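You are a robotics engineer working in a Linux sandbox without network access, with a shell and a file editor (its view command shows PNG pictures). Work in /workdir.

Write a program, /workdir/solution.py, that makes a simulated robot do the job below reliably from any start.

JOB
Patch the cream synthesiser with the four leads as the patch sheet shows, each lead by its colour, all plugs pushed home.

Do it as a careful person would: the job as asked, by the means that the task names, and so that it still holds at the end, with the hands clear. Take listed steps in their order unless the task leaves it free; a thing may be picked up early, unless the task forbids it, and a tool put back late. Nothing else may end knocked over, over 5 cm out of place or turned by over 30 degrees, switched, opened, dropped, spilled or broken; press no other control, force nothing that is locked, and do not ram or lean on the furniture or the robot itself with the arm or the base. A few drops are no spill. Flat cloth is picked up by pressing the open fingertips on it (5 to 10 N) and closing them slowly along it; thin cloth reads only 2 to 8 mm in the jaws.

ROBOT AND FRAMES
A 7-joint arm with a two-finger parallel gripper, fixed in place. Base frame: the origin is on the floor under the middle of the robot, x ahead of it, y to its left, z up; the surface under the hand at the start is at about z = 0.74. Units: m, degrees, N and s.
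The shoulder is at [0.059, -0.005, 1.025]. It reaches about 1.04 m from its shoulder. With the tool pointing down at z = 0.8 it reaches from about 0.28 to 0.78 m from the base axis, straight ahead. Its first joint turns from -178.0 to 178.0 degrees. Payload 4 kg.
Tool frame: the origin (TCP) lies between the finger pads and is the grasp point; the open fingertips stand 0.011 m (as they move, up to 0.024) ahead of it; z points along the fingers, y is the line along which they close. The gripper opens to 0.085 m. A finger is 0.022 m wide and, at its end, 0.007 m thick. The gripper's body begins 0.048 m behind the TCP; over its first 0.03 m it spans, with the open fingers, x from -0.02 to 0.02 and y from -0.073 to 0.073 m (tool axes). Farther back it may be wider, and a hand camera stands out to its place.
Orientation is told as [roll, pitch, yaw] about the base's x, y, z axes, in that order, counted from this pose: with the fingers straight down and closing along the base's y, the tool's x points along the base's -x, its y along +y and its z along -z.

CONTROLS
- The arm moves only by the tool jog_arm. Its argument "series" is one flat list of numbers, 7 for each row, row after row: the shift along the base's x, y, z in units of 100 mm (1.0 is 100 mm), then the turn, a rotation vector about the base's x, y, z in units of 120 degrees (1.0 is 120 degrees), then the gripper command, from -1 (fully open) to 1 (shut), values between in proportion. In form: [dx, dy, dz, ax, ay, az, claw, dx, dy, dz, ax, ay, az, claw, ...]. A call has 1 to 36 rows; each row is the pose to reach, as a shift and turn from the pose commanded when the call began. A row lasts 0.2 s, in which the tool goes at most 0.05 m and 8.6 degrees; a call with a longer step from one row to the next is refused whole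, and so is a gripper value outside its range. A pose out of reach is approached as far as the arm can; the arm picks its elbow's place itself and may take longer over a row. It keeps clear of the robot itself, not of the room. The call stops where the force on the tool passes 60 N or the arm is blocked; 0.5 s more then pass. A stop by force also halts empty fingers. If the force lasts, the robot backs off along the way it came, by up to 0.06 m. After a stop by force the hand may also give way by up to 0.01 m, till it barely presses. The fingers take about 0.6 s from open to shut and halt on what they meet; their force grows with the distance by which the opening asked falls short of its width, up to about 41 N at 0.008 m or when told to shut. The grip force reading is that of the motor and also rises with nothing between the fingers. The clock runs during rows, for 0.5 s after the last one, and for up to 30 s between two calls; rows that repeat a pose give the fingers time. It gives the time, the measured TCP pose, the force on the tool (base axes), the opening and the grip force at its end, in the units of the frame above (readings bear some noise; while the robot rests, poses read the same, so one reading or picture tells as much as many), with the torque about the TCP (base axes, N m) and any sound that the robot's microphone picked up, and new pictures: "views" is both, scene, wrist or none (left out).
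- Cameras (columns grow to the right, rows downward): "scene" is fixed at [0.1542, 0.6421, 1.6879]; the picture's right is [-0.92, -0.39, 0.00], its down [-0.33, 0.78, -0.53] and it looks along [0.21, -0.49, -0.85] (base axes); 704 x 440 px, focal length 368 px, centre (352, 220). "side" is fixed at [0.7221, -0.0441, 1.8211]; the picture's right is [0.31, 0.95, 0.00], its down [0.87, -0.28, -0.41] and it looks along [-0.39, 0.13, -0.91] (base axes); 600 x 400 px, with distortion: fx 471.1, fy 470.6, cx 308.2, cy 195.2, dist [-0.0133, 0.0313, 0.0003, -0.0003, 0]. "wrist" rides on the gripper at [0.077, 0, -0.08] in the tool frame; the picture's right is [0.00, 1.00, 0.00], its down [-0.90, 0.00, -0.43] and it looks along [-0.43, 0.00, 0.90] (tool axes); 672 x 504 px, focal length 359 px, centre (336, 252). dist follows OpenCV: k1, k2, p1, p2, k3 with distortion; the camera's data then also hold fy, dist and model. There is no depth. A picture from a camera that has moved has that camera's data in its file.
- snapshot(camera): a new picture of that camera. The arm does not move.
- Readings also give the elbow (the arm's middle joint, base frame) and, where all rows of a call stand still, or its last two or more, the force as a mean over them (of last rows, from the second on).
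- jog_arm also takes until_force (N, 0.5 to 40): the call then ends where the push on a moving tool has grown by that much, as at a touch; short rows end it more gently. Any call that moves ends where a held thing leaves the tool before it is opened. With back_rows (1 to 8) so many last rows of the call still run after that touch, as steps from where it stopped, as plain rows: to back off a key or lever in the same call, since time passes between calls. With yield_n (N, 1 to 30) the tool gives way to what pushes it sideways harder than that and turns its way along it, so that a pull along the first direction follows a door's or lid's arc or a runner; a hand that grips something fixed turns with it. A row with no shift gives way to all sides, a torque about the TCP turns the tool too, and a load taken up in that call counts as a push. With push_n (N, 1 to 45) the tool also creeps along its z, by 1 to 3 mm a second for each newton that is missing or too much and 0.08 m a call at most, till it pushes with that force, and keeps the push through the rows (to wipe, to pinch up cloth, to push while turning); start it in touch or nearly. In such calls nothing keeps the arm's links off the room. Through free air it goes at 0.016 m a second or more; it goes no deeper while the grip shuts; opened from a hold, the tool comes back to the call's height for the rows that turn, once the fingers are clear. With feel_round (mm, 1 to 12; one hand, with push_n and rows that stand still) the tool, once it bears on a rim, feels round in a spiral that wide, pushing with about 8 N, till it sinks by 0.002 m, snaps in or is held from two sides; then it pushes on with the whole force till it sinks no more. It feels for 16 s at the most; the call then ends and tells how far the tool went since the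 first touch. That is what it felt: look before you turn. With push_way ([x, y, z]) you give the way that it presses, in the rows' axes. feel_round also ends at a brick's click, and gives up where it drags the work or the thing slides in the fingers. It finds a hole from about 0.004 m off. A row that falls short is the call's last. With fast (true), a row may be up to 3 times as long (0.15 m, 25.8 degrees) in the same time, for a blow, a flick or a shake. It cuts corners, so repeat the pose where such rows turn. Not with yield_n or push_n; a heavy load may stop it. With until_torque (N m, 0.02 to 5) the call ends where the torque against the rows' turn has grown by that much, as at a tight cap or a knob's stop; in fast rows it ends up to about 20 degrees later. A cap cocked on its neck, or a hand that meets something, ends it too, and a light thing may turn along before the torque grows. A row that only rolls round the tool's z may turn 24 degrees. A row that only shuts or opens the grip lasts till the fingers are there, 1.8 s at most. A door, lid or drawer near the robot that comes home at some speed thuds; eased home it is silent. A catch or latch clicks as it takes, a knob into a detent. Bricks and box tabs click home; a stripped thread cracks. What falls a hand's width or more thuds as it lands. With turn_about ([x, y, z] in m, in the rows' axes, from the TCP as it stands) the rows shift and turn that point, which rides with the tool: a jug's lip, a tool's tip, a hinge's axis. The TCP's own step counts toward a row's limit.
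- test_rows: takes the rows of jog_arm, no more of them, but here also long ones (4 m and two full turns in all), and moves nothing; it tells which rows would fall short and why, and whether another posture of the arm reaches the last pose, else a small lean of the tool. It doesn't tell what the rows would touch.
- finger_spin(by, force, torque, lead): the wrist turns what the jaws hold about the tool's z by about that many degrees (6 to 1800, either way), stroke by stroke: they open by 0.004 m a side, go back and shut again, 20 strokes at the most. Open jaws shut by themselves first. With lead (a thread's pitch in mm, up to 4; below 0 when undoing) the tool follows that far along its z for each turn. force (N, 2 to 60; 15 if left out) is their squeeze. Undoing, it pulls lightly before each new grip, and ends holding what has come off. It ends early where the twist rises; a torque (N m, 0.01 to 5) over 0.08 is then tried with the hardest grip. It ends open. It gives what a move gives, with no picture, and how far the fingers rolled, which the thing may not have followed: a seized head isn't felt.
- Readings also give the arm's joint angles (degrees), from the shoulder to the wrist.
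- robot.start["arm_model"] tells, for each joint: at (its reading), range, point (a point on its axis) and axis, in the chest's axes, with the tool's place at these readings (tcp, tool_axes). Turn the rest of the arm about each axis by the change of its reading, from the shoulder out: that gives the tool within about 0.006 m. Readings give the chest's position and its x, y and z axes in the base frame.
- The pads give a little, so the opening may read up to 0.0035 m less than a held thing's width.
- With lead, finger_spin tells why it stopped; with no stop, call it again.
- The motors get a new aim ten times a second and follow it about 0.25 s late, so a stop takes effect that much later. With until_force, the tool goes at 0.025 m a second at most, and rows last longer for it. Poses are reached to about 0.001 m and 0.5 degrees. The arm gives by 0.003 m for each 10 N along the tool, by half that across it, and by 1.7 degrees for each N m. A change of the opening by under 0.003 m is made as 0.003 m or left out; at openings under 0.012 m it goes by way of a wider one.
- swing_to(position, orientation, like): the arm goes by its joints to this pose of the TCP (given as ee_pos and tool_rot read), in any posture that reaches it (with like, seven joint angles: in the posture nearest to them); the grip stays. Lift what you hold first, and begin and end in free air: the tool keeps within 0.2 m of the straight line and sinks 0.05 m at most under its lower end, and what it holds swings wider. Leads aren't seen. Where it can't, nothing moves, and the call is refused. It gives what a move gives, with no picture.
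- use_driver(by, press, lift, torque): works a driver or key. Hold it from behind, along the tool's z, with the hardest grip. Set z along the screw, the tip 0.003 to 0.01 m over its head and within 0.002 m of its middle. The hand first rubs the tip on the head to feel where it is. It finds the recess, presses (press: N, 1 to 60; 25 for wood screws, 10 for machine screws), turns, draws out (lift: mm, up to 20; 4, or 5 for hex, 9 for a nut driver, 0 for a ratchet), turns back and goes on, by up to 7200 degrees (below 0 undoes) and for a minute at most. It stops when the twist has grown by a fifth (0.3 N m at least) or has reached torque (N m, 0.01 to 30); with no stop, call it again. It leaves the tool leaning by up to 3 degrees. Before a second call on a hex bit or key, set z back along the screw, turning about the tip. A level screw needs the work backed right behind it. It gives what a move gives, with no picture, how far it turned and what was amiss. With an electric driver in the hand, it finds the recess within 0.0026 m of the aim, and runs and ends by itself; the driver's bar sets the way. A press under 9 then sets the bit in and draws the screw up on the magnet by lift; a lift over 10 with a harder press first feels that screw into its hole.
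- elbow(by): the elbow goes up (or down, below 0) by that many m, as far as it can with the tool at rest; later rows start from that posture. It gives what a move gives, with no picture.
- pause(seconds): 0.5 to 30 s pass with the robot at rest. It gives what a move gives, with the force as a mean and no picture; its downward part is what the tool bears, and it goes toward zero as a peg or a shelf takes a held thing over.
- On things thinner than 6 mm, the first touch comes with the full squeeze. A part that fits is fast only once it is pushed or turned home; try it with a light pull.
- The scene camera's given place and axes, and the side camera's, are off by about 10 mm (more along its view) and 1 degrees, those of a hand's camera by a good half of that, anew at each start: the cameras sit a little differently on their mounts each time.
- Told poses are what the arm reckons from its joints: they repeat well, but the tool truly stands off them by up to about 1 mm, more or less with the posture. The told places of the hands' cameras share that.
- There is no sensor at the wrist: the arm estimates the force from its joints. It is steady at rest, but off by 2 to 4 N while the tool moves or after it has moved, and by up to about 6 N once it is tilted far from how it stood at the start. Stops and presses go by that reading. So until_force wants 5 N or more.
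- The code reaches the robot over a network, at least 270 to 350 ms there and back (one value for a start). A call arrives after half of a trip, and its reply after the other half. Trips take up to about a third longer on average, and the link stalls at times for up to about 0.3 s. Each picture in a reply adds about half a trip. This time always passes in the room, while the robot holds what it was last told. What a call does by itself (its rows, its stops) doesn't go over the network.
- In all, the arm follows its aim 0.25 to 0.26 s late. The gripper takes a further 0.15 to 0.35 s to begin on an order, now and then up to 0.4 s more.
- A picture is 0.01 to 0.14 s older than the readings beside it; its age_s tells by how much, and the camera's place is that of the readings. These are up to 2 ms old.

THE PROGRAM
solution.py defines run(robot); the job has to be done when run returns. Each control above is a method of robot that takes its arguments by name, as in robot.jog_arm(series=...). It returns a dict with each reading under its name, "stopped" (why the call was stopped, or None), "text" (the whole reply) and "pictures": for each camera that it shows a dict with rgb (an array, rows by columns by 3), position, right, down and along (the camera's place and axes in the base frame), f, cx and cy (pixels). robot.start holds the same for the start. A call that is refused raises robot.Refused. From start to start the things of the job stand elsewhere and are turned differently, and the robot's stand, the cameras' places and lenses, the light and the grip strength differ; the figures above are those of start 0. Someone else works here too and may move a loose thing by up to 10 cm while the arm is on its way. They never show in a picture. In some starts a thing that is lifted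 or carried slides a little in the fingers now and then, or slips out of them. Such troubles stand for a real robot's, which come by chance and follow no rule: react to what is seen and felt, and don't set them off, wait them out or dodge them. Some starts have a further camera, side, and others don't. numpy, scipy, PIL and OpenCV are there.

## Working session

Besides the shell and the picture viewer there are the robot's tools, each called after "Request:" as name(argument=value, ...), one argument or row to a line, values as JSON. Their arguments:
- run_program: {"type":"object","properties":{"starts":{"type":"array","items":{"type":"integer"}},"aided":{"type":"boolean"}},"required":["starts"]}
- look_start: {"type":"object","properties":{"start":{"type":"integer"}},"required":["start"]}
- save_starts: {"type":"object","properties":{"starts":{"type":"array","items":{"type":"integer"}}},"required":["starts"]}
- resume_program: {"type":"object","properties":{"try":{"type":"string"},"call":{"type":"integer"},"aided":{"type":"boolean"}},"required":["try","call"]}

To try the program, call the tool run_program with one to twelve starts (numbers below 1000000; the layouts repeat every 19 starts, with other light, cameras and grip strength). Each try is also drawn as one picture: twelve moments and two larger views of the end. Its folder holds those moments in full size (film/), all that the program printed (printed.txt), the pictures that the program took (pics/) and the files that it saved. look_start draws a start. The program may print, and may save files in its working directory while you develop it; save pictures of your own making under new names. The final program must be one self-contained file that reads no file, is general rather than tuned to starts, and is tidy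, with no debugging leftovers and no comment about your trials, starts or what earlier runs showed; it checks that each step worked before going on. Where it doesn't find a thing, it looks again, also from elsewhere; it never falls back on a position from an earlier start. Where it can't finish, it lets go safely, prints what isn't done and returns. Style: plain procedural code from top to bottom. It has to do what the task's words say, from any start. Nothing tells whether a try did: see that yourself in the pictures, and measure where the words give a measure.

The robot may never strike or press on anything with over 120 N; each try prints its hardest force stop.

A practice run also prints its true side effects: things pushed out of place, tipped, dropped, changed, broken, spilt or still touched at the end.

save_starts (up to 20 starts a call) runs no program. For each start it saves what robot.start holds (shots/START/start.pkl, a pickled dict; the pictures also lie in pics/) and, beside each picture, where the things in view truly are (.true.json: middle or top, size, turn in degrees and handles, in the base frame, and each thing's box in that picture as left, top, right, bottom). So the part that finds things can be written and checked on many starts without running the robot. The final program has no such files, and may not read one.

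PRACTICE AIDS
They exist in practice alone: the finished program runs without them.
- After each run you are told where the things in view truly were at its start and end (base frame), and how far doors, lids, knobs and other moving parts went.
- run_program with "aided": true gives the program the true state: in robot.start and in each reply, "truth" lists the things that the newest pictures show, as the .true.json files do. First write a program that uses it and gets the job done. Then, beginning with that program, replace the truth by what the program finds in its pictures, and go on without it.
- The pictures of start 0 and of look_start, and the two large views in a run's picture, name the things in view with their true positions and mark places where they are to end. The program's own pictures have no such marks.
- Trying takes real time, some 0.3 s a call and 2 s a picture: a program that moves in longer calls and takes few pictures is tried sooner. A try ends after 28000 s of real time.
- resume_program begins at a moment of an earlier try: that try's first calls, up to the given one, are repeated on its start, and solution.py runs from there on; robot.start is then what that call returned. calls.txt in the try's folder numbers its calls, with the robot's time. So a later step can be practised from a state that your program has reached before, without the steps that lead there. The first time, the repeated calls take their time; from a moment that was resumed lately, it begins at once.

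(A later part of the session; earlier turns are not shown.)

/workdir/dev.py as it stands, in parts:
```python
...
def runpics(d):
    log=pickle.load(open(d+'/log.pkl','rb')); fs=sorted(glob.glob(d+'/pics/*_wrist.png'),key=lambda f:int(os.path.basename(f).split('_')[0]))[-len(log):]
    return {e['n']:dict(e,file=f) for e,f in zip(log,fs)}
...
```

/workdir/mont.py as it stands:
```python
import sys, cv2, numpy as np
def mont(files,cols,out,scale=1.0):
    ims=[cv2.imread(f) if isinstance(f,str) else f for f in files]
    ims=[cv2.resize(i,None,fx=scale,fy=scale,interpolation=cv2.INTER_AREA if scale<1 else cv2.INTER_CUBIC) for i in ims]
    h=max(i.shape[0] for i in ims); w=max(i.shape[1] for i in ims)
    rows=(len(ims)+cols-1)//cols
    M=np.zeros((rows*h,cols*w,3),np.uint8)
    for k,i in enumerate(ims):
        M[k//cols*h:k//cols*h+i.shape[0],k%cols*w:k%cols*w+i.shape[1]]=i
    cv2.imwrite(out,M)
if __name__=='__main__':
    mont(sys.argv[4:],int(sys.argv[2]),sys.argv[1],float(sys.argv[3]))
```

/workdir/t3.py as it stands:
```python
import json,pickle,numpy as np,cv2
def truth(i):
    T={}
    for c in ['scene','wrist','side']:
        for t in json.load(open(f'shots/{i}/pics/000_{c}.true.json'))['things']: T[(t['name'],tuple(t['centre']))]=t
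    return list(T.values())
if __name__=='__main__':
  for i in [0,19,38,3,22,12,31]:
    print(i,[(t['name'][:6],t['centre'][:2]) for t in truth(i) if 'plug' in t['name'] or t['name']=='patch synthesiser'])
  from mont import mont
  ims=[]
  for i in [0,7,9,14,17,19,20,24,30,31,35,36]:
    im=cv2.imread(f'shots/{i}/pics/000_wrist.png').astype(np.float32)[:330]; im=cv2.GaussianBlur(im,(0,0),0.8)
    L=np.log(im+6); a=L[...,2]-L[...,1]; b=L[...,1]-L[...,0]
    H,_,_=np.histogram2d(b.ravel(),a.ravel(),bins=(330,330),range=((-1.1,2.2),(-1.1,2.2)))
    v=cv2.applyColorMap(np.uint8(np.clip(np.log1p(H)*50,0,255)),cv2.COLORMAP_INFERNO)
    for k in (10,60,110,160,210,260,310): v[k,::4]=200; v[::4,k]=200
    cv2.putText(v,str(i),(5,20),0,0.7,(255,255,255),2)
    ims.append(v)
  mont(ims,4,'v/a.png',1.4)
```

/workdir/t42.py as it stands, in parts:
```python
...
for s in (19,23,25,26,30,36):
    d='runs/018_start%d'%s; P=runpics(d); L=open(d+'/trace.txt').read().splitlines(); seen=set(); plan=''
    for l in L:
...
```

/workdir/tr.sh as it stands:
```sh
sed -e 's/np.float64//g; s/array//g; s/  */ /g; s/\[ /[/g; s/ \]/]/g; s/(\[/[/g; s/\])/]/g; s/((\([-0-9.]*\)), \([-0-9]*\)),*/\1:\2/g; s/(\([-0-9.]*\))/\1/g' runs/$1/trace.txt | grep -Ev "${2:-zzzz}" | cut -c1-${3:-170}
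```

```bash
cd /workdir; for d in runs/018_*; do s=${d#runs/}; sh tr.sh $s zzz 80 | awk -v s=${s#018_start} '$3=="slid"{a=a" "$4$5} $3=="carried"{a=""} $3~/NOFOLLOW|NOSLID|LEANSTOP/{print s, $1, $3, $4,$5,$6,$7,$8,$9, "|", a} $3=="leant"{ok=ok" "a";"} END{print "   ok:",ok}' | sed -E 's/0\.0([0-9]{2})[0-9]*/\1/g' | cut -c1-200; done; cat > t44.py <<'E'
from dev import *
ims=[]
for s,ns in ((20,(104,139)),(23,(425,476)),(31,(113,152,195)),(19,(87,111,193,525)),(21,(286,))):
    P=runpics('runs/018_start%d'%s)
    for n in ns:
        n=max(k for k in P if k<=n); im=cv2.imread(P[n]['file']); im=(255*(im/255.)**0.8).astype(np.uint8); cv2.putText(im,'%d:%d'%(s,n),(5,22),0,0.8,(255,0,255),2); ims.append(im)
mont(ims,4,'v/a.png',0.6)
E
python3 t44.py
```

```text
19 193 LEANSTOP [0.5 -0.6 -0.2] [-20 -12 09] | 
19 525 NOFOLLOW [-2.1 0.7 -3.8]    |  [-06.0001
   ok:   [-01.0024;  [-02-00;
20 104 NOFOLLOW [0.7 -2.1 0.6]    |  [-56-01
20 139 NOSLID       | 
   ok:   [03.0003;  [-13.0009 [01-00;  [-03.0005;  [00.0014;  [01-02;  [-04.0013;
21 286 NOFOLLOW [2.3 1. -2.6]    |  [-01.0007
21 328 NOFOLLOW [1.7 1.8 -3.1]    |  [-10.0026
   ok:   [-05-00;  [00-00;  [-04.0006;
22 104 NOFOLLOW [0.1 0.5 1.4]    |  [-06-01 [-03-00
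   ok:   [-08-01 [-05-00;  [00.0001;  [01.0025;  [03.0001;
23 425 NOSLID       | 
23 476 NOFOLLOW [2.1 2.9 0.1]    |  [03.0048
   ok:   [02.0012;  [04-00;  [-06.0022;
25 224 NOFOLLOW [-2.9 0.5 -0.9]    |  [-05.0001
25 265 NOFOLLOW [-2.4 -0.8 -1.4]    |  [-20.002
   ok:   [03-00;  [00.0015;  [02-01;  [00-01;  [-01.0015;  [01.0001;
26 193 NOFOLLOW [1.8 -1.4 0.7]    |  [-11.0027 [-10.0019
26 230 NOFOLLOW [1.6 -0.8 -0.6]    |  [-10.0025
   ok:   [-11-02 [-04.0007;
28 347 NOFOLLOW [0.6 0.5 0.2]    |  [-03-00
   ok:   [00.0004;  [01.0032;  [-00-00;
29 301 NOFOLLOW [-0.7 -1. 3.4]    |  [-18.0041 [-17.0032 [-16.0029
29 443 NOFOLLOW [1.2 -2.1 2.8]    |  [-02.0016
   ok:   [02.0027;  [04.0024;  [-04.001;
30 327 NOFOLLOW [-0.2 -0.7 -1.4]    |  [00-00
   ok:   [02-00;  [05.0029;  [-11-00 [-06-01;  [00.001;
31 113 NOFOLLOW [-2.4 1.4 1.5]    |  [-07-00 [-06.0003
31 152 LEANSTOP [0. -1.4 0.6] [-05 -21 08] | 
31 195 NOSLID       | 
   ok:   [-03.0013;  [02-00;  [01-00;
36 356 NOFOLLOW [-0.7 1.2 2.6]    |  [-02.0007
   ok:   [-02.0007;  [-01.0023;
```

View /workdir/v/a.png

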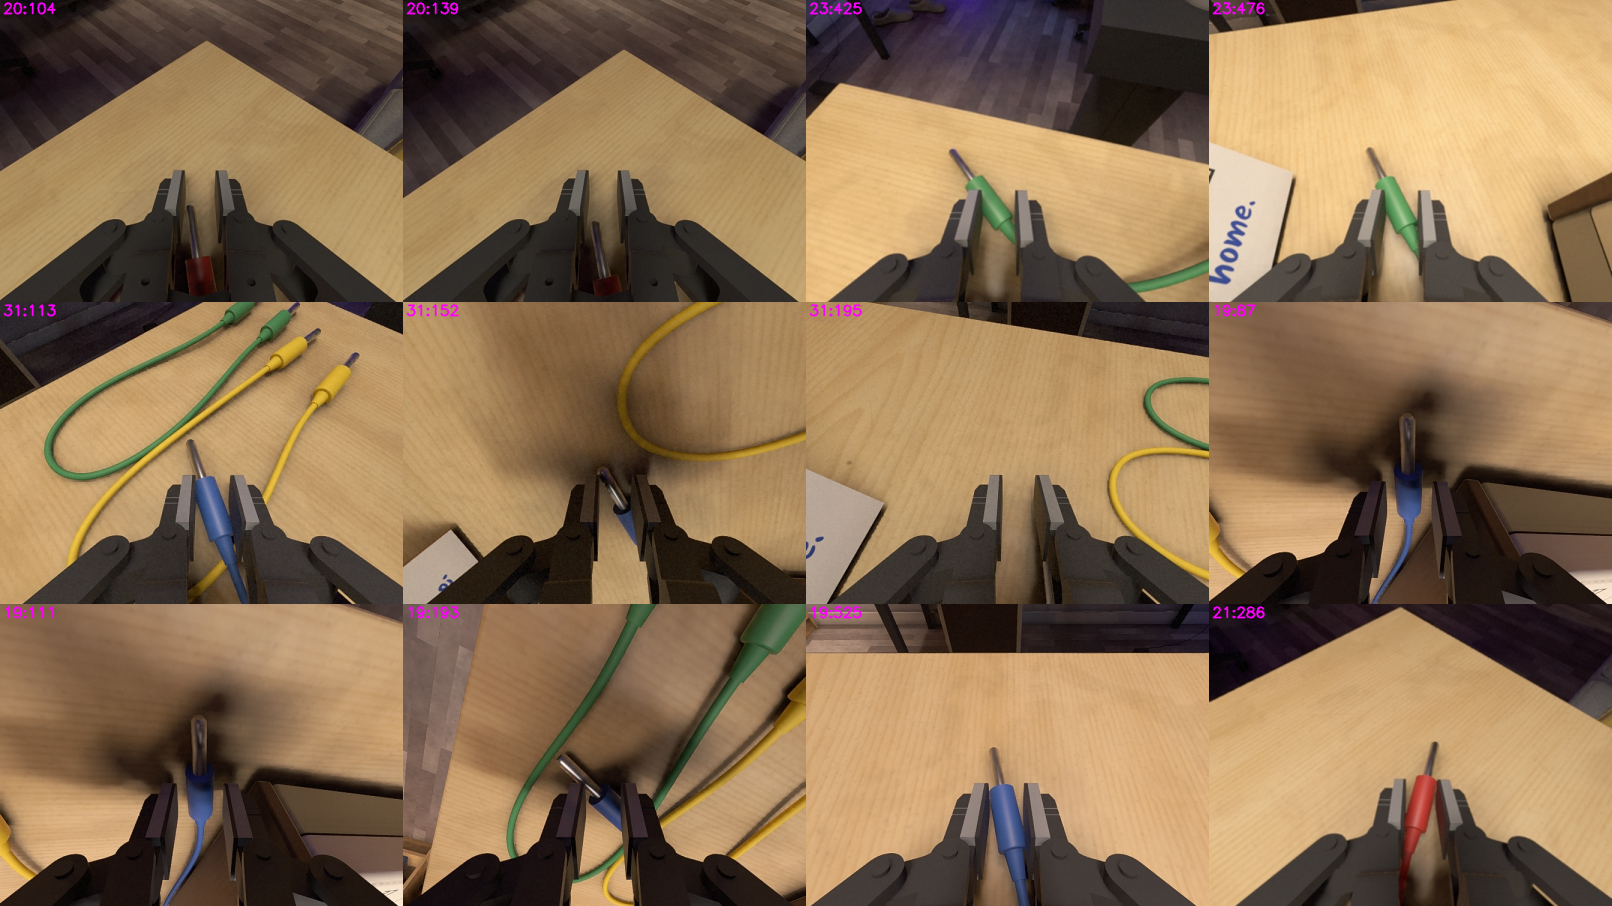

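```bash
cd /workdir && wc -l src/*.py && cat build.sh && cat src/a_head.py src/b_cam.py
```

```text
  112 src/a_head.py
   51 src/b_cam.py
  159 src/c_synth.py
   77 src/d_arm.py
  113 src/e_room.py
  166 src/f_move.py
   52 src/g_sheet.py
  293 src/h_plug.py
  196 src/i_survey.py
  214 src/j_plan.py
  325 src/k_act.py
   85 src/l_main.py
   40 src/z_debug.py
 1883 total
cd /workdir && cat src/[a-z]_*.py > solution.py && python3 -c "import ast;ast.parse(open('solution.py').read())" && wc -l solution.py
"""Patch the synthesiser as its patch sheet shows.

Lengths are in metres and in the base frame; angles are in radians unless a name says otherwise.
A plug is told by its tip and by its axis, which points from the cable to the tip.
"""
from types import SimpleNamespace

import cv2
import numpy as np
from scipy import ndimage
from scipy.optimize import least_squares, minimize
from scipy.spatial.transform import Rotation

UP = np.array([0.0, 0.0, 1.0])
TOOL_DOWN = np.diag([-1.0, 1.0, -1.0])
CAMERA_IN_TOOL = np.array([0.077, 0.0, -0.08])
INKS = {"red": (1.0, 0.0), "blue": (-0.45, -0.9), "yellow": (0.15, 1.0), "green": (-0.8, 0.6)}  # in chroma
COLOURS = tuple(INKS)

# The synthesiser in its own frame: u to the right, v to the back, from the middle of its panel.
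SYNTH_HEIGHT, NUT = 0.058, 0.0008
SYNTH_HALF = (0.185, 0.105)
SOCKETS = {(col, row): ((col - 1.5) * 0.085, 0.0187 - 0.044 * row) for col in range(4) for row in range(3)}
KNOBS = [((col - 1.5) * 0.085, 0.064) for col in range(4)]

# The sheet: the height of its middle, its lean, and its socket symbols in the order of SOCKETS.
SHEET_MIDDLE, SHEET_LEAN = 0.133, np.radians(30)
SYMBOL_RIGHT = np.array([(col - 1.5) * 0.0968 for col, _ in SOCKETS])
SYMBOL_UP = np.array([(1 - row) * 0.0714 for _, row in SOCKETS])

# A plug, measured from its tip.
PIN, MIDDLE, BARREL_END, PLUG_LENGTH = 0.030, 0.046, 0.062, 0.074
PIN_RADIUS, BARREL_RADIUS = 0.0032, 0.007

CABLE_LENGTH, CABLE_STEP = 0.4, 0.008
UNSEEN = 0.15       # how much a hidden place counts as showing a cable

OPENING = 0.024     # of the fingers round a plug
FLOOR_GAP = 0.0008  # least room between the fingertips and what a plug lies on
HOVER = 0.06        # height from which a plug is approached, and to which it is lifted
AIM_HEIGHT = 0.055  # of a plug's tip over its socket when it arrives there
ARM_STIFFNESS = 2400  # N/m

W = SimpleNamespace()  # the robot and all that is known of the world


# ---------------------------------------------------------------- geometry

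def unit(v):
    return np.asarray(v, float) / np.linalg.norm(v)


def heading(angle):
    return np.array([np.cos(angle), np.sin(angle), 0.0])


def turn(rotvec):
    return Rotation.from_rotvec(rotvec).as_matrix()


def rotation_of(rpy_deg):
    return Rotation.from_euler("xyz", rpy_deg, degrees=True).as_matrix() @ TOOL_DOWN


def rpy_of(R):
    return Rotation.from_matrix(R @ TOOL_DOWN.T).as_euler("xyz", degrees=True)


def synth_point(u, v, height=0.0, synth=None):
    """The place of a point given in the synthesiser's frame; a synth is (x, y, panel z, yaw)."""
    s = W.synth if synth is None else synth
    u, v, height = (np.asarray(k, float)[..., None] for k in (u, v, height))
    return s[:3] + u * heading(s[3]) + v * heading(s[3] + np.pi / 2) + height * UP


def synth_uv(points):
    d = points - W.synth[:3]
    return d @ heading(W.synth[3]), d @ heading(W.synth[3] + np.pi / 2)


def apart(synth, other):
    """About how far the synthesiser's ends lie apart between two poses."""
    return np.linalg.norm((synth - other) * [1, 1, 0, 0.15])


def off_synth(points):
    """How far points lie outside the synthesiser, seen from above; negative inside."""
    u, v = synth_uv(points)
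    return np.maximum(abs(u) - SYNTH_HALF[0], abs(v) - SYNTH_HALF[1])


def support(points):
    """The height of the panel or table under points."""
    return np.where(off_synth(points) < 0, W.synth[2], W.table)


def socket_point(socket):
    return synth_point(*SOCKETS[socket])


def free_sockets(colour):
    return [socket for socket in W.patch[colour] if socket not in W.seated]


def anchors(colour):
    """Where a lead leaves those of its plugs that stand in sockets."""
    return [socket_point(socket) + (PLUG_LENGTH - PIN) * UP for socket in W.seated if W.seated[socket] == colour]


def slack(colour, ends):
    """For rows of places: how much farther the lead could easily reach."""
    return np.min([np.ones(len(ends))] + [0.35 - np.linalg.norm(ends - a, axis=1) for a in anchors(colour)], 0)


# ---------------------------------------------------------------- the hand camera

def camera_pose(pic, mount=None):
    """Place and axes of the camera, corrected by the measured error of its mount."""
    mount = W.mount if mount is None else mount
    R = Rotation.from_matrix(np.c_[pic["right"], pic["down"], pic["along"]]).as_matrix()
    return np.array(pic["position"]) + R @ mount[:3], R @ turn(mount[3:])


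def project(pic, points, mount=None):
    origin, R = camera_pose(pic, mount)
    local = (points - origin) @ R
    return local[..., :2] / np.maximum(local[..., 2:], 1e-3) * pic["f"] + [pic["cx"] - 0.5, pic["cy"] - 0.5]


def rays(pic, pixels, mount=None):
    origin, R = camera_pose(pic, mount)
    flat = (np.asarray(pixels, float) - [pic["cx"] - 0.5, pic["cy"] - 0.5]) / pic["f"]
    return origin, flat @ R[:, :2].T + R[:, 2]


def on_level(pic, pixels, z, mount=None):
    origin, ray = rays(pic, pixels, mount)
    return origin + ray * ((z - origin[2]) / ray[..., 2:])


def in_picture(pic, pixels, margin=0):
    rows, columns = pic["rgb"].shape[:2]
    return ((pixels >= margin) & (pixels < [columns - margin, rows - margin])).all(-1)


def sample(image, pixels, outside=0.0):
    pixels = np.clip(pixels, -1e4, 1e4).astype(np.float32)
    return cv2.remap(image, pixels[..., 0], pixels[..., 1], cv2.INTER_LINEAR, borderValue=(outside,) * 4)


def blur(image, sigma):
    return cv2.GaussianBlur(image, (0, 0), sigma)


def log_grey(pic):
    return np.log(pic["rgb"].astype(np.float32).mean(2) + 15)


def level_grid(centre, half_x, half_y, step):
    """Points of a level grid; the first index runs along x, the second along y."""
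    x, y = np.meshgrid(np.arange(-half_x, half_x + step / 2, step), np.arange(-half_y, half_y + step / 2, step),
                       indexing="ij")
    return np.stack([x, y, 0 * x], -1) + centre
```

```bash
cd /workdir && cat src/k_act.py
```

```text
# ---------------------------------------------------------------- handling a plug

def holding():
    return W.gap > 0.003


def on_barrel():
    return 0.0105 < W.gap < 0.016


def held_tip():
    return W.p + W.R @ W.hold.tip


def tip_to(place, **options):
    return glide(place - W.R @ W.hold.tip, **options)


def approach(p):
    """Go the last bit of the way to a grip gently. Tells whether nothing was in the way."""
    for force in (7, 10):
        glide(p, step=0.002, until_force=force)
        if np.linalg.norm(W.p - p) < 0.002:
            return True
    return False


def look_again(plug):
    """The plug as one more picture shows it, or None if it or the synthesiser has been moved."""
    pic = snapshot()
    plug = refine_plug(plug.pics + [pic], plug)
    shown = sample(unhidden(pic), project(pic, plug.tip - np.c_[np.r_[0:PLUG_LENGTH:0.005]] * plug.axis)[None]).mean()
    fit = plug_score([pic], plug.colour, plug.tip[None], plug.axis[None], 1.6)[0]
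    trace('again', fit, shown, plug.quality)
    return None if follow_synth([pic]) or fit < 0.5 * ramp(shown, 0.3, 0.8) - 0.02 else plug


def pick(plan):
    """Grip the planned plug, if it still lies there, and lift it. Tells whether it is held."""
    update_room(W.loose)
    set_fingers(plan.grip.opening)
    plug = look_again(plan.plug) if travel(plan.q) else None
    p, R = (k[0] for k in grip_poses([plan.grip], (plug or plan.plug).tip, (plug or plan.plug).axis))
    W.tried.append((p, R))
    if plug is not None:
        if pull(p + 0.016 * plug_frame(plug.axis) @ plan.grip.back, R) and approach(p):
            if plan.grip.on_cable:
                touch_down(0.004)
            W.hold = hold_of(plan.grip, plug.colour)
            W.courses.pop(plug.colour, None)
            set_fingers(0.0)
        else:
            trace('BLOCKED', W.p - p, W.force, pic=True)
        trace('gripped', W.gap, W.force)
        pull(W.p + HOVER * UP)
        update_room([other for other in W.loose if other is not plan.plug], plug.colour)
        if W.opening == 0 and (holding() or plan.grip.on_cable):
            return True
    trace('NOPICK', plug is None, W.gap)
    return False


def set_down():
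    """Lower the held plug to what lies under it."""
    W.last_seen[W.hold.colour] = W.p + W.R @ W.hold.middle
    W.last_seen[W.hold.colour][2] = support(W.p)
    lowest = min(held_tip()[2], W.p[2] + (finger_points(W.gap) @ W.R[2]).min())
    if not touch_down(max(lowest - support(W.p) - 0.012, 0.001), force=8, step=0.005):
        touch_down(0.016)
    jog(0.001 * UP)


def let_go():
    set_fingers(OPENING + 0.002)
    pull(W.p + HOVER * UP)


def lean_over(first):
    """With the plug lying between the loosened fingers, lean the hand over and grip anew. Tells whether it holds."""
    axis, middle = unit(W.R @ W.hold.axis * [1, 1, 0]), W.p + W.R @ W.hold.middle
    plug = plug_at(W.hold.colour, np.r_[middle[:2], support(middle) + BARREL_RADIUS], axis)
    tilts = np.linspace(first.kind[0], 55, 2 + (55 - first.kind[0]) // 6)
    p, R = grip_poses([grip(tilt, depth=0.0035) for tilt in tilts], plug.tip, axis)
    W.tried.append((p[-1], R[-1]))
    if abs(middle[2] - plug.middle[2]) > 0.006 or not on_barrel():
        trace('NOLEAN', middle, W.gap)
        return False
    set_fingers(0.018)
    glide(p[0], R[0], step=0.005, until_force=8)
    if send(p[1:] - W.p, Rotation.from_matrix(R[1:] @ W.R.T).as_rotvec(), until_force=12)["stopped"]:
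        trace('LEANSTOP', W.force, W.p - p[-1], pic=True)
        return False
    g = grip(55, way=0.044)
    for _ in range(3):
        plug = find_slid(snapshot(), plug)
        if plug is None:
            trace('NOSLID')
            return False
        plug = plug_at(plug.colour, np.r_[plug.middle[:2], support(middle) + BARREL_RADIUS], axis)
        p, R = grip_poses([g], plug.tip, axis)
        way = np.linalg.norm(p[0] - W.p)
        trace('slid', (p[0] - W.p) @ plug_frame(axis))
        if hand_room(p, R, 0.018)[0] < 0 or not approach(p[0]):
            trace('NOFOLLOW', W.force, pic=True)
            return False
        if way < 0.007:
            break
    W.hold = hold_of(g, plug.colour)
    set_fingers(0.0)
    trace('leant', W.gap, W.force, W.p - p[0])
    return on_barrel() and pull(W.p + HOVER * UP)


def see_hold():
    """Measure anew how the plug sits in the hand. Gives the picture, or None if no plug is seen there."""
    pic = snapshot()
    hold = measure_hold(pic, W.hold) if holding() else None
    if hold is None:
        return None
    if W.hold.quality and np.linalg.norm(hold.tip - W.hold.tip) < 0.002 and hold.axis @ W.hold.axis > 0.998:
        hold = plug_at(hold.colour, (hold.middle + W.hold.middle) / 2, unit(hold.axis + W.hold.axis), hold.quality)
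    W.hold = hold
    return pic


def carry_over(socket):
    """Take the held plug to stand over a socket. Tells whether it got there."""
    update_room([plug for plug in W.loose if plug.colour != W.hold.colour], W.hold.colour)
    return any(holding() and travel(q, W.hold) for _, q in rate_pluggings(W.hold, socket, W.q)[:4])


def refind_socket(pic, socket):
    """The socket's place as this picture shows it, or None if the holes aren't where they were."""
    holes = find_holes(pic, 0.004, 0.003)
    trace('holes', len(holes), socket in holes)
    if not holes:
        return None
    offsets = np.array([on_level(pic, pixel, W.synth[2] + NUT) - NUT * UP - socket_point(s) for s, pixel in holes.items()])
    weights = np.array([1 / (0.03 + np.linalg.norm(socket_point(s) - socket_point(socket))) for s in holes])
    agreed = np.linalg.norm(offsets[:, None] - offsets, axis=2) < 0.001
    weights *= agreed[np.argmax(agreed @ weights)]
    trace('offset', np.average(offsets, 0, weights**2), (weights > 0).sum())
    return socket_point(socket) + np.average(offsets, 0, weights**2)


def aim(socket):
    """Bring the held plug upright over its socket, looking after each move. Gives the socket's place, or None."""
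    for _ in range(8):
        pic = see_hold()
        moved = pic is not None and follow_synth([pic])
        target = None if pic is None else refind_socket(pic, socket)
        if target is None:
            return None
        lean = Rotation.align_vectors([-UP], [W.R @ W.hold.axis])[0]
        R, off = lean.as_matrix() @ W.R, held_tip() - target
        trace('aim', off, np.degrees(lean.magnitude()))
        if moved or lean.magnitude() > np.radians(6):
            if not carry_over(socket):
                return None
        elif np.hypot(*off[:2]) > 0.0015 or off[2] > 0.02 or lean.magnitude() > np.radians(2):
            pull(target + 0.016 * UP - R @ W.hold.tip, R)
        else:
            return target
    return None


def enter(target):
    """Lower the plug gently, at the target and then just beside it. Tells whether its pin went into the socket."""
    behind = unit(-W.R[:, 2] * [1, 1, 0])
    for back, side in ((0, 0), (0.0018, 0), (-0.0018, 0), (0, 0.0018), (0, -0.0018)):
        tip_to(target + back * behind + side * np.cross(UP, behind) + 0.005 * UP)
        for force in (7, 10):
            touch_down(held_tip()[2] - target[2] + 0.014, force=force)
            trace('entered', held_tip() - target, W.force)
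            if held_tip()[2] < target[2] - 0.007:
                return holding()
        trace('MISS', pic=True)
        jog(0.005 * UP)
    return False


def push_home(target, extra):
    """Push the held plug down its socket in small steps, then ease off. Tells whether it snapped home.

    Near home the push may grow by extra newtons over what the way there took.
    """
    home, rest, stiffest = target[2] - PIN - 0.001, W.force[2], 0.0
    W.snapped = False
    jog(min(home + 0.005 - held_tip()[2], 0) * UP, step=0.004, hold=2)
    steps = []
    for _ in range(14):
        left, force = held_tip()[2] - home, W.force[2] - rest
        steps.append((round(left * 1000, 1), round(force)))
        stiffest = max(stiffest, force) if left > 0.007 else stiffest
        if W.snapped or left < -0.004 or force > 42 or (left < 0.007 and force > max(stiffest, 12) + extra):
            break
        jog(-0.003 * UP, hold=2)
    if W.snapped:
        jog(-0.002 * UP, hold=2)
    trace('pushed', W.snapped, steps, held_tip() - target, W.force)
    jog(np.clip((W.force[2] - rest) / ARM_STIFFNESS, 0, 0.018) * UP, step=0.005)
    return W.snapped


def standing_hold(way, depth):
    """The hold of a plug that stands upright in the fingers as they lean now, gripped so far from its tip."""
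    return hold_of(grip(np.degrees(np.arcsin(-W.R[2, 2])), way=way, depth=depth), W.hold.colour)


def shift_grip(target, way, depth):
    """Grip the plug that stands a little proud in the socket anew, so far from its tip."""
    set_fingers(OPENING)
    W.hold = standing_hold(way, depth)
    tip_to(target + (0.004 - PIN) * UP, step=0.01)
    set_fingers(0.0)
    trace('shifted', way, W.gap, pic=True)


def push_by_shoulder(target):
    """Push a standing plug with the fingertips behind its barrel, where they can't slide. Tells whether it snapped."""
    for way in BARREL_END + np.array([0.005, 0.01, 0.016]):
        shift_grip(target, way, 0.007)
        if not on_barrel():
            W.hold = standing_hold(BARREL_END - 0.001, 0.007)
            return holding() and push_home(target, 40)
    return False


def sweep(target, way, stroke):
    """With the held plug's pin, push a lead that lies by the socket along the panel, as far as there is room."""
    tips = target + np.c_[np.r_[-0.014:stroke:0.002]] * way
    p = tips - W.R @ W.hold.tip
    free = widen(W.room.fingers, 0.01)[cell(tips)] < W.synth[2] + 0.005
    free &= hand_room(p, np.tile(W.R, (len(p), 1, 1)), W.gap) > 0.003
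    p = p[np.cumprod(free) > 0]
    trace('sweep', way, len(p))
    if len(p):
        glide(p[0] + 0.012 * UP)
        glide(p[0], step=0.004)
        glide(p[-1], step=0.005, until_force=7)
        trace('swept', W.force, pic=True)
        jog(0.012 * UP)


def seat(socket):
    """Push the held plug home; while a lead lies under its barrel, pull it out and sweep that lead away.

    Tells whether the plug ends in the socket. W.snapped tells whether it is home.
    """
    W.snapped, misses, first = False, 0, np.arctan2(W.R[1, 1], W.R[0, 1])
    for attempt in range(8):
        target = aim(socket)
        if target is None or misses == 2:
            return False
        if not enter(target):
            misses += 1
        elif push_home(target, 10) or push_by_shoulder(target):
            return True
        else:
            trace('TRAPPED', pic=True)
            shift_grip(target, MIDDLE, 0.0055)
            if attempt == 7 or not holding():
                return holding()
            tip_to(target + 0.016 * UP, step=0.005)
            if not see_hold():
                return True
            sweep(target, heading(first + 2.4 * attempt), 0.035 + 0.004 * attempt)
        tip_to(target + 0.016 * UP)
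    return False


def leave_standing(socket):
    """Open the fingers round a plug that stands in its socket, and draw them off it."""
    W.seated[socket], W.tried = W.hold.colour, []
    W.unsnapped = W.unsnapped - {socket} if W.snapped else W.unsnapped | {socket}
    set_fingers(OPENING + 0.002)
    jog(-0.04 * W.R[:, 2], step=0.012)


def carry_out(plan):
    """Take the planned plug to a better place, to its socket, or both; if that fails, lay it back."""
    if not pick(plan):
        return
    colour, back = plan.plug.colour, plan.q
    if plan.there is not None:
        arrived = travel(plan.there, W.hold)
        trace('carried', arrived, W.gap)
        set_down()
        back = plan.there if arrived else back
        if not (arrived and plan.socket and lean_over(plan.grip)):
            W.moves[colour] += 1
            return let_go()
    if on_barrel() and see_hold() and carry_over(plan.socket) and seat(plan.socket):
        leave_standing(plan.socket)
        for other in W.loose:
            if other.colour == colour and other is not plan.plug:
                away = (other.middle - socket_point(plan.socket)) * [1, 1, 0]
                W.last_seen[colour] = other.middle - unit(away) * max(0, np.linalg.norm(away) - 0.32)
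        return
    trace('GIVEUP', W.gap, pic=True)
    if holding():
        travel(back, W.hold)
        set_down()
    let_go()


def push_again(socket):
    """Go to a plug that stands proud in its socket, and push it home."""
    W.hold, target = hold_of(grip(55), W.seated.pop(socket)), socket_point(socket)
    update_room()
    options = rate_pluggings(W.hold, socket, W.q)
    W.seated[socket] = W.hold.colour
    update_room()
    set_fingers(OPENING + 0.002)
    for _, q in options[:4]:
        R = forward(q[None])[1][0]
        p = target + (0.025 - PIN) * UP - R @ W.hold.tip
        back, reached = inverse(p[None] - 0.04 * R[:, 2], R[None], q[None], ease=False)
        if reached[0] and travel(back[0]) and approach(p):
            push_by_shoulder(target)
            W.snapped |= socket not in W.unsnapped
            W.courses.pop(W.hold.colour, None)
            return leave_standing(socket)
```

```bash
cd /workdir && cat src/d_arm.py src/e_room.py src/f_move.py
```

```text
# ---------------------------------------------------------------- the arm's kinematics

def read_arm(start):
    model, chest = start["arm_model"], np.array(start["chest axes"])
    axes = np.array(model["axis"]) @ chest
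    axes /= np.linalg.norm(axes, axis=1, keepdims=True)
    W.arm = SimpleNamespace(
        at=np.radians(model["at"]), limits=np.radians(model["range"]), axes=axes,
        points=np.array(model["point"]) @ chest + start["chest position"],
        cross=np.array([np.cross(np.eye(3), a) for a in axes]),
        tcp=np.array(start["ee_pos"]), R=rotation_of(start["tool_rot"]))


def forward(q):
    """For rows of joint angles: the TCP, the tool's axes, and the places and axes of the joints."""
    arm, n = W.arm, len(q)
    R, shift = np.tile(np.eye(3), (n, 1, 1)), np.zeros((n, 3))
    points, axes = np.zeros((n, 7, 3)), np.zeros((n, 7, 3))
    for j in range(7):
        points[:, j], axes[:, j] = R @ arm.points[j] + shift, R @ arm.axes[j]
        angle, K = (q[:, j] - arm.at[j])[:, None, None], arm.cross[j]
        R = R @ (np.eye(3) + np.sin(angle) * K + (1 - np.cos(angle)) * (K @ K))
        shift = points[:, j] - R @ arm.points[j]
    return R @ arm.tcp + shift, R @ arm.R, points, axes


def limit_depth(q):
    """How far each joint is within half a radian of its limits, with a sign."""
    return np.maximum(0, q - W.arm.limits[:, 1] + 0.5) - np.maximum(0, W.arm.limits[:, 0] + 0.5 - q)


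def strain(q):
    """A cost for postures with a joint near its limit, a twisted upper arm or a straight wrist."""
    return 6 * (limit_depth(q) ** 2).sum(-1) + 0.5 * q[..., 2] ** 2 + 2 * np.maximum(0, 0.3 - abs(q[..., 5]))


def inverse(p, R, q, rounds=30, ease=True, turn_weight=0.3):
    """Joint angles near the rows of q that put the tool at (p, R), and which of them get there."""
    low, high = (W.arm.limits + np.radians([5, -5])).T
    for k in range(rounds):
        tcp, axes_now, points, axes = forward(q)
        twist = Rotation.from_matrix(R @ axes_now.transpose(0, 2, 1)).as_rotvec()
        error = np.c_[p - tcp, turn_weight * twist]
        J = np.concatenate([np.cross(axes, tcp[:, None] - points), turn_weight * axes], 2)
        wish = np.zeros_like(q)
        if ease and k < rounds - 8:
            wish -= 0.9 * limit_depth(q)
            wish[:, 2] -= 0.15 * q[:, 2]
        rest = error - (wish[:, None] @ J)[:, 0]
        step = wish + (J @ np.linalg.solve(J.transpose(0, 2, 1) @ J + 1e-4 * np.eye(6), rest[..., None]))[..., 0]
        q = np.clip(q + step / np.maximum(1, abs(step).max(1, keepdims=True) / 0.5), low, high)
    return q, np.linalg.norm(error, axis=1) < 5e-4


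def postures(p, R):
    """Easy postures for rows of tool poses: the row that each belongs to, and its joint angles."""
    wrists = np.radians([(0, 70, -100), (0, 70, 100), (-80, 60, -90), (-80, 60, 90), (80, 60, -90), (80, 60, 90),
                         (0, -50, -100), (0, -50, 100)])
    row = np.repeat(np.arange(len(p)), len(wrists))
    wrist_place = (p - 0.31 * R[:, :, 2] - W.arm.points[1])[row]
    q = np.zeros((len(row), 7))
    q[:, 0], q[:, 1], q[:, 3] = np.arctan2(wrist_place[:, 1], wrist_place[:, 0]), 0.5, 1.4
    q[:, 4:] = np.tile(wrists, (len(p), 1))
    near = np.linalg.norm(wrist_place, axis=1) < 0.74
    row, q = row[near], q[near]
    if not len(row):
        return row, q
    q, reached = inverse(p[row], R[row], q)
    reached &= (abs(q[:, 2]) < 1.4) & (q[:, 1] > -0.7) & (q[:, 3] > 0.25)
    return row[reached], q[reached]


def effort(q, other):
    """A cost for going from one posture to another."""
    return 0.5 * abs(q - other).max(-1) + 0.1 * abs(q - other).sum(-1)


# ---------------------------------------------------------------- room for the hand

MAP_STEP = 0.002
MAP = level_grid(np.array([0.55, 0.1, 0.0]), 0.45, 0.7, MAP_STEP)


def cell(points):
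    index = np.rint((points[..., :2] - MAP[0, 0, :2]) / MAP_STEP).astype(int)
    return np.clip(index[..., 0], 0, MAP.shape[0] - 1), np.clip(index[..., 1], 0, MAP.shape[1] - 1)


def widen(image, radius):
    n = 2 * int(round(radius / MAP_STEP)) + 1
    return cv2.dilate(image, cv2.getStructuringElement(cv2.MORPH_ELLIPSE, (n, n)))


def raise_bar(heights, a, b, radius, top):
    layer = np.zeros(heights.shape, np.float32)
    ends = [tuple(int(k) for k in cell(np.asarray(end))[::-1]) for end in (a, b)]
    cv2.line(layer, *ends, float(top), int(round(2 * radius / MAP_STEP)))
    np.maximum(heights, layer, out=heights)


def update_room(loose=(), carried=None):
    """Height maps of what the hand must not hit, also widened for palm and arm, and of what it is to pass over."""
    heights = (W.table + W.clutter).astype(np.float32)
    wires, ceiling = np.zeros_like(heights), np.zeros_like(heights)
    if W.sheet is not None:
        right, back = ((MAP - W.sheet[:3]) @ heading(W.sheet[3] + k) for k in (0, np.pi / 2))
        under = (abs(right) < 0.22) & (back > -0.105) & (back < 0.115)
        heights[under] = W.table + np.clip((back[under] + 0.085) / np.tan(SHEET_LEAN), 0.025, 0.275)
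    if W.synth is not None:
        u, v = synth_uv(MAP)
        heights[off_synth(MAP) < 0.001] = W.synth[2]
        heights[(abs(abs(u) - 0.18) < 0.007) & (abs(v) < SYNTH_HALF[1] + 0.003)] = W.synth[2] + 0.003
        for knob in KNOBS:
            raise_bar(heights, synth_point(*knob), synth_point(*knob), 0.014, W.synth[2] + 0.026)
        for socket, colour in W.seated.items():
            raise_bar(heights, socket_point(socket), socket_point(socket), 0.009, W.synth[2] + 0.048)
            if colour != carried and colour in W.courses:
                points = synth_point(*W.courses[colour])
                np.maximum.at(wires, cell(points), points[:, 2] + 0.004)
            elif colour != carried:
                raise_bar(wires, socket_point(socket), socket_point(socket), 0.15, W.synth[2] + 0.2)
        ceiling[off_synth(MAP) < 0.1] = W.synth[2] + 0.08
    fixed = heights.copy()
    for plug in loose:
        for first, last, radius in ((0.003, PIN, PIN_RADIUS), (PIN + 0.006, BARREL_END, BARREL_RADIUS)):
            a, b = plug.tip - first * plug.axis, plug.tip - last * plug.axis
            raise_bar(heights, a, b, radius, max(a[2], b[2]) + radius)
    wires = widen(wires, 0.016)
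    W.room = SimpleNamespace(fixed=fixed, fingers=heights, palm=widen(heights, 0.008) + 0.005, wires=wires,
                             arm=ndimage.maximum_filter(heights, 55) + 0.055, ceiling=np.maximum(wires, ceiling))


def box_points(x, y, z, step):
    axes = [np.linspace(a, b, int(np.ceil((b - a) / step)) + 1) for a, b in (x, y, z)]
    points = np.stack(np.meshgrid(*axes, indexing="ij"), -1)
    shell = np.ones(points.shape[:3], bool)
    shell[1:-1, 1:-1, 1:-1] = False
    return points[shell]


def finger_points(gap):
    """Points on the fingers in the tool's frame, for the narrow openings that are used here."""
    points = []
    for z in np.r_[0.024:-0.03:-0.005]:
        thick = np.interp(-z, [-0.024, 0.0, 0.027], [0.007, 0.011, 0.019])
        points += [(x, side * (gap / 2 + y), z) for x in np.linspace(-0.011, 0.011, 5) for side in (-1, 1)
                   for y in (0, thick / 2, thick)]
    return np.array(points)


def palm_points():
    """Points on the finger links, the gripper's body, the camera and the wrist in the tool's frame."""
    rings = [(r * np.cos(a), r * np.sin(a), z) for z, r in [(-0.085, 0.038)] + [(z, 0.047) for z in np.r_[-0.1:-0.32:-0.02]]
             for a in np.r_[0:2 * np.pi:0.3]]
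    return np.concatenate([
        rings,
        box_points((-0.016, 0.016), (-0.034, 0.034), (-0.043, -0.031), 0.012),
        box_points((-0.02, 0.02), (-0.05, 0.05), (-0.06, -0.045), 0.014),
        box_points((-0.02, 0.02), (-0.066, 0.066), (-0.09, -0.064), 0.014),
        box_points((-0.052, -0.027), (-0.03, 0.03), (-0.124, -0.088), 0.014),
        box_points((0.03, 0.092), (-0.016, 0.016), (-0.11, -0.083), 0.014),
        box_points((0.09, 0.101), (-0.016, 0.016), (-0.12, -0.1), 0.014),
        box_points((0.04, 0.083), (-0.046, 0.046), (-0.172, -0.141), 0.015)])


PALM = palm_points()
HAND = np.r_[PALM, finger_points(OPENING)[::4]]


def height_over(heights, points, p, R):
    placed = points @ R.transpose(0, 2, 1) + p[:, None]
    return (placed[..., 2] - heights[cell(placed)]).min(1)


def hand_room(p, R, gap):
    """For rows of tool poses: the least height of the hand over what lies under it."""
    return np.minimum(height_over(W.room.fingers, finger_points(gap), p, R), height_over(W.room.palm, PALM, p, R))


def sinking(heights, p, R, points=HAND):
    """For rows of tool poses: how far the hand is below the heights."""
    return np.maximum(0, -height_over(heights, points, p, R))


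def arm_room(q):
    points = forward(q)[2]
    links = points[:, 3, None] + np.linspace(0, 1, 6)[:, None] * (points[:, 5] - points[:, 3])[:, None]
    return (links[..., 2] - W.room.arm[cell(links)]).min(1)


# ---------------------------------------------------------------- moving

def note(reply):
    """Keep the readings of a reply."""
    W.p, W.R = np.array(reply["ee_pos"]), rotation_of(reply["tool_rot"])
    W.q, W.force = np.radians(reply["joint angles"]), np.array(reply["force"])
    W.gap = reply["finger_gap"]
    W.snapped |= "snap" in reply["text"].partition("heard")[2]
    return reply


def send(shifts, rotvecs, **options):
    """Move the tool through rows of shifts and turns, with the fingers at their set opening."""
    claw = np.clip(1 - 2 * W.opening / 0.085, -1, 1)
    rows = np.c_[10 * shifts, np.degrees(rotvecs) / 120, np.full(len(shifts), claw)]
    return note(W.robot.jog_arm(series=rows.ravel().tolist(), **options))


def jog(shift=(0, 0, 0), rotvec=(0, 0, 0), step=0.03, hold=0, **options):
    """Shift and turn the tool along a straight line, then stand still for some rows."""
    n = int(np.clip(np.ceil(max(np.linalg.norm(shift) / step, np.linalg.norm(rotvec) / 0.105)), 1, 36 - hold))
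    parts = np.r_[np.arange(1, n + 1) / n, np.ones(hold)][:, None]
    return send(parts * shift, parts * rotvec, **options)


def glide(p, R=None, **options):
    rotvec = np.zeros(3) if R is None else Rotation.from_matrix(R @ W.R.T).as_rotvec()
    return jog(p - W.p, rotvec, **options)


def set_fingers(opening, hold=1):
    W.opening = opening
    return jog(hold=hold)


def touch_down(way, force=6, step=0.002):
    """Go down by way at the most, till something is felt. Tells whether it was."""
    return bool(jog(-way * UP, step=step, until_force=force)["stopped"])


def snapshot():
    """A picture of the hand camera, with the hand's state beside it."""
    return dict(W.robot.snapshot(camera="wrist")["pictures"]["wrist"], tcp=W.p, tool=W.R, gap=W.gap)


def swing(q):
    p, R = forward(q[None])[:2]
    note(W.robot.swing_to(position=p[0].tolist(), orientation=rpy_of(R[0]).tolist(), like=np.degrees(q).tolist()))


def path_is_free(way, load):
    """Whether the hand, the arm and the plug that is the load stay clear between the given postures."""
    q = np.concatenate([np.linspace(a, b, int(abs(b - a).max() / 0.06) + 2) for a, b in zip(way, way[1:])])
    p, R = forward(q)[:2]
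    rooms = [np.minimum(hand_room(p, R, min(W.gap, 0.04)), arm_room(q)) - 0.015, -sinking(W.room.ceiling, p, R)]
    if load is not None:
        rooms.append(height_over(W.room.palm, load.tip - np.c_[[0.0, 0.03, 0.06]] * load.axis, p, R) - 0.01)
        rooms.append(slack(load.colour, p + R @ (load.tip - PLUG_LENGTH * load.axis)))
    return all(room.min() >= min(0, room[0] - 0.002, room[-1] - 0.002) for room in rooms)


def find_way(start, goal, load=None):
    """Postures that lead from start to goal, with the TCP on a straight line or on an arch over it; or None."""
    ends = forward(np.array([start, goal]))[0]
    for arch in (0.0, 0.03, 0.06, 0.1, 0.16, 0.24):
        for n in (1, 2, 3, 5, 8):
            part = np.linspace(0, 1, n + 1)[:, None]
            line = ends[0] + part * (ends[1] - ends[0]) + arch * np.sqrt(4 * part * (1 - part)) * UP
            way = start + part * (goal - start)
            way, reached = inverse(line, np.eye(3), way, rounds=10, ease=False, turn_weight=0.0)
            way[0], way[-1] = start, goal
            sag = np.linalg.norm(forward((way[1:] + way[:-1]) / 2)[0] - (line[1:] + line[:-1]) / 2, axis=1)
            if reached.all() and sag.max() < (0.045 if load is None else 0.025) and path_is_free(way, load):
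                return list(way[1:])
    return None


def raised(q, extra):
    """The posture straight above q in which the hand is over the ceiling, or as near to it as the arm gets."""
    p, R = forward(q[None])[:2]
    depth = sinking(W.room.ceiling, p, R)[0] + extra
    lifts = np.linspace(depth + 0.012, 0.001, 8)[:, None] * UP
    higher, reached = inverse(p + lifts, R, np.tile(q, (8, 1)), rounds=12, ease=False)
    return higher[reached.argmax()] if depth and reached.any() else q


def pull(p, R=None):
    """Go to a pose slowly, giving up where something holds the hand back. Tells whether it got there."""
    return any(not glide(p, R, step=step, until_force=force)["stopped"] for step, force in ((0.01, 6), (0.005, 7)))


def rise(top):
    """Go straight up to a height; if a lead hangs on the hand, slip out of it. Tells whether the hand is free."""
    start, behind = W.p, unit(-W.R[:, 2] * [1, 1, 0] + 1e-3 * W.R[:, 0] * [1, 1, 0])
    aside = np.cross(UP, behind)
    for dodge in (0 * UP, 0.07 * behind, -0.06 * behind, 0.13 * behind, 0.07 * aside, -0.07 * aside):
        if dodge.any():
            trace('SNAG', W.p - start, pic=True)
            level = np.r_[start[:2], max(start[2], W.p[2] - 0.06)]
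            if hand_room(np.linspace(level, level + dodge, 10), np.tile(W.R, (10, 1, 1)), W.gap).min() < 0:
                continue
            pull(level)
            pull(level + dodge)
        if pull(np.r_[W.p[:2], top]):
            return True
    return False


def travel(goal, load=None):
    """Take the arm to a posture; under the ceiling it only goes straight up and down. Tells whether it got there."""
    if abs(goal - W.q).max() < 0.005:
        return True
    for extra in (0.0, 0.04, 0.1):
        start, end = raised(W.q, extra), raised(goal, extra)
        way = find_way(start, end, load)
        if way:
            break
    else:
        trace('NOPATH', load is not None)
        return False
    (top, over, p), (*_, R) = forward(np.array([start, end, goal]))[:2]
    if start is not W.q:
        if not rise(top[2]):
            return False
        way = find_way(W.q, end, load) or (way if abs(W.q - start).max() < 0.1 else None)
    if way is None:
        trace('NOPATH2', load is not None)
        return False
    try:
        for q in way:
            swing(q)
    except W.robot.Refused:
        return False
    return np.linalg.norm(over - W.p) < 0.01 and (end is goal or pull(p, R))


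def slanted(azimuth, slant_deg):
    """The direction of a look that comes from the side of the azimuth, so far off the vertical."""
    slant = np.radians(slant_deg)
    return -np.sin(slant) * heading(azimuth) - np.cos(slant) * UP


def in_sight(target, direction):
    points = target - np.r_[0.012:0.15:0.004][:, None] * direction
    return (points[:, 2] > W.room.fixed[cell(points)]).all()


def look_at(target, distance, directions, tops=np.radians(np.r_[0:360:30])):
    """A picture of the target from the handiest of the directions, with its top toward one of the tops."""
    in_tool = turn([0, -np.radians(15), 0])  # puts the target where the fingers leave the picture free
    p, R = [], []
    for direction in [d for d in directions if in_sight(target, d)] or directions:
        for top in tops:
            across = unit(np.cross(direction, heading(top)))
            R.append(np.c_[np.cross(across, direction), across, direction] @ in_tool.T)
            p.append(target - distance * direction - R[-1] @ CAMERA_IN_TOOL)
    p, R = np.array(p), np.array(R)
    free = hand_room(p, R, 0.04) > 0.03
    q = postures(p[free], R[free])[1]
    q = q[arm_room(q) > 0.02]
    for k in np.argsort(strain(q) + effort(q, W.q) + 30 * sinking(W.room.ceiling, *forward(q)[:2]))[:4]:
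        if travel(q[k]):
            return snapshot()
    return None
```

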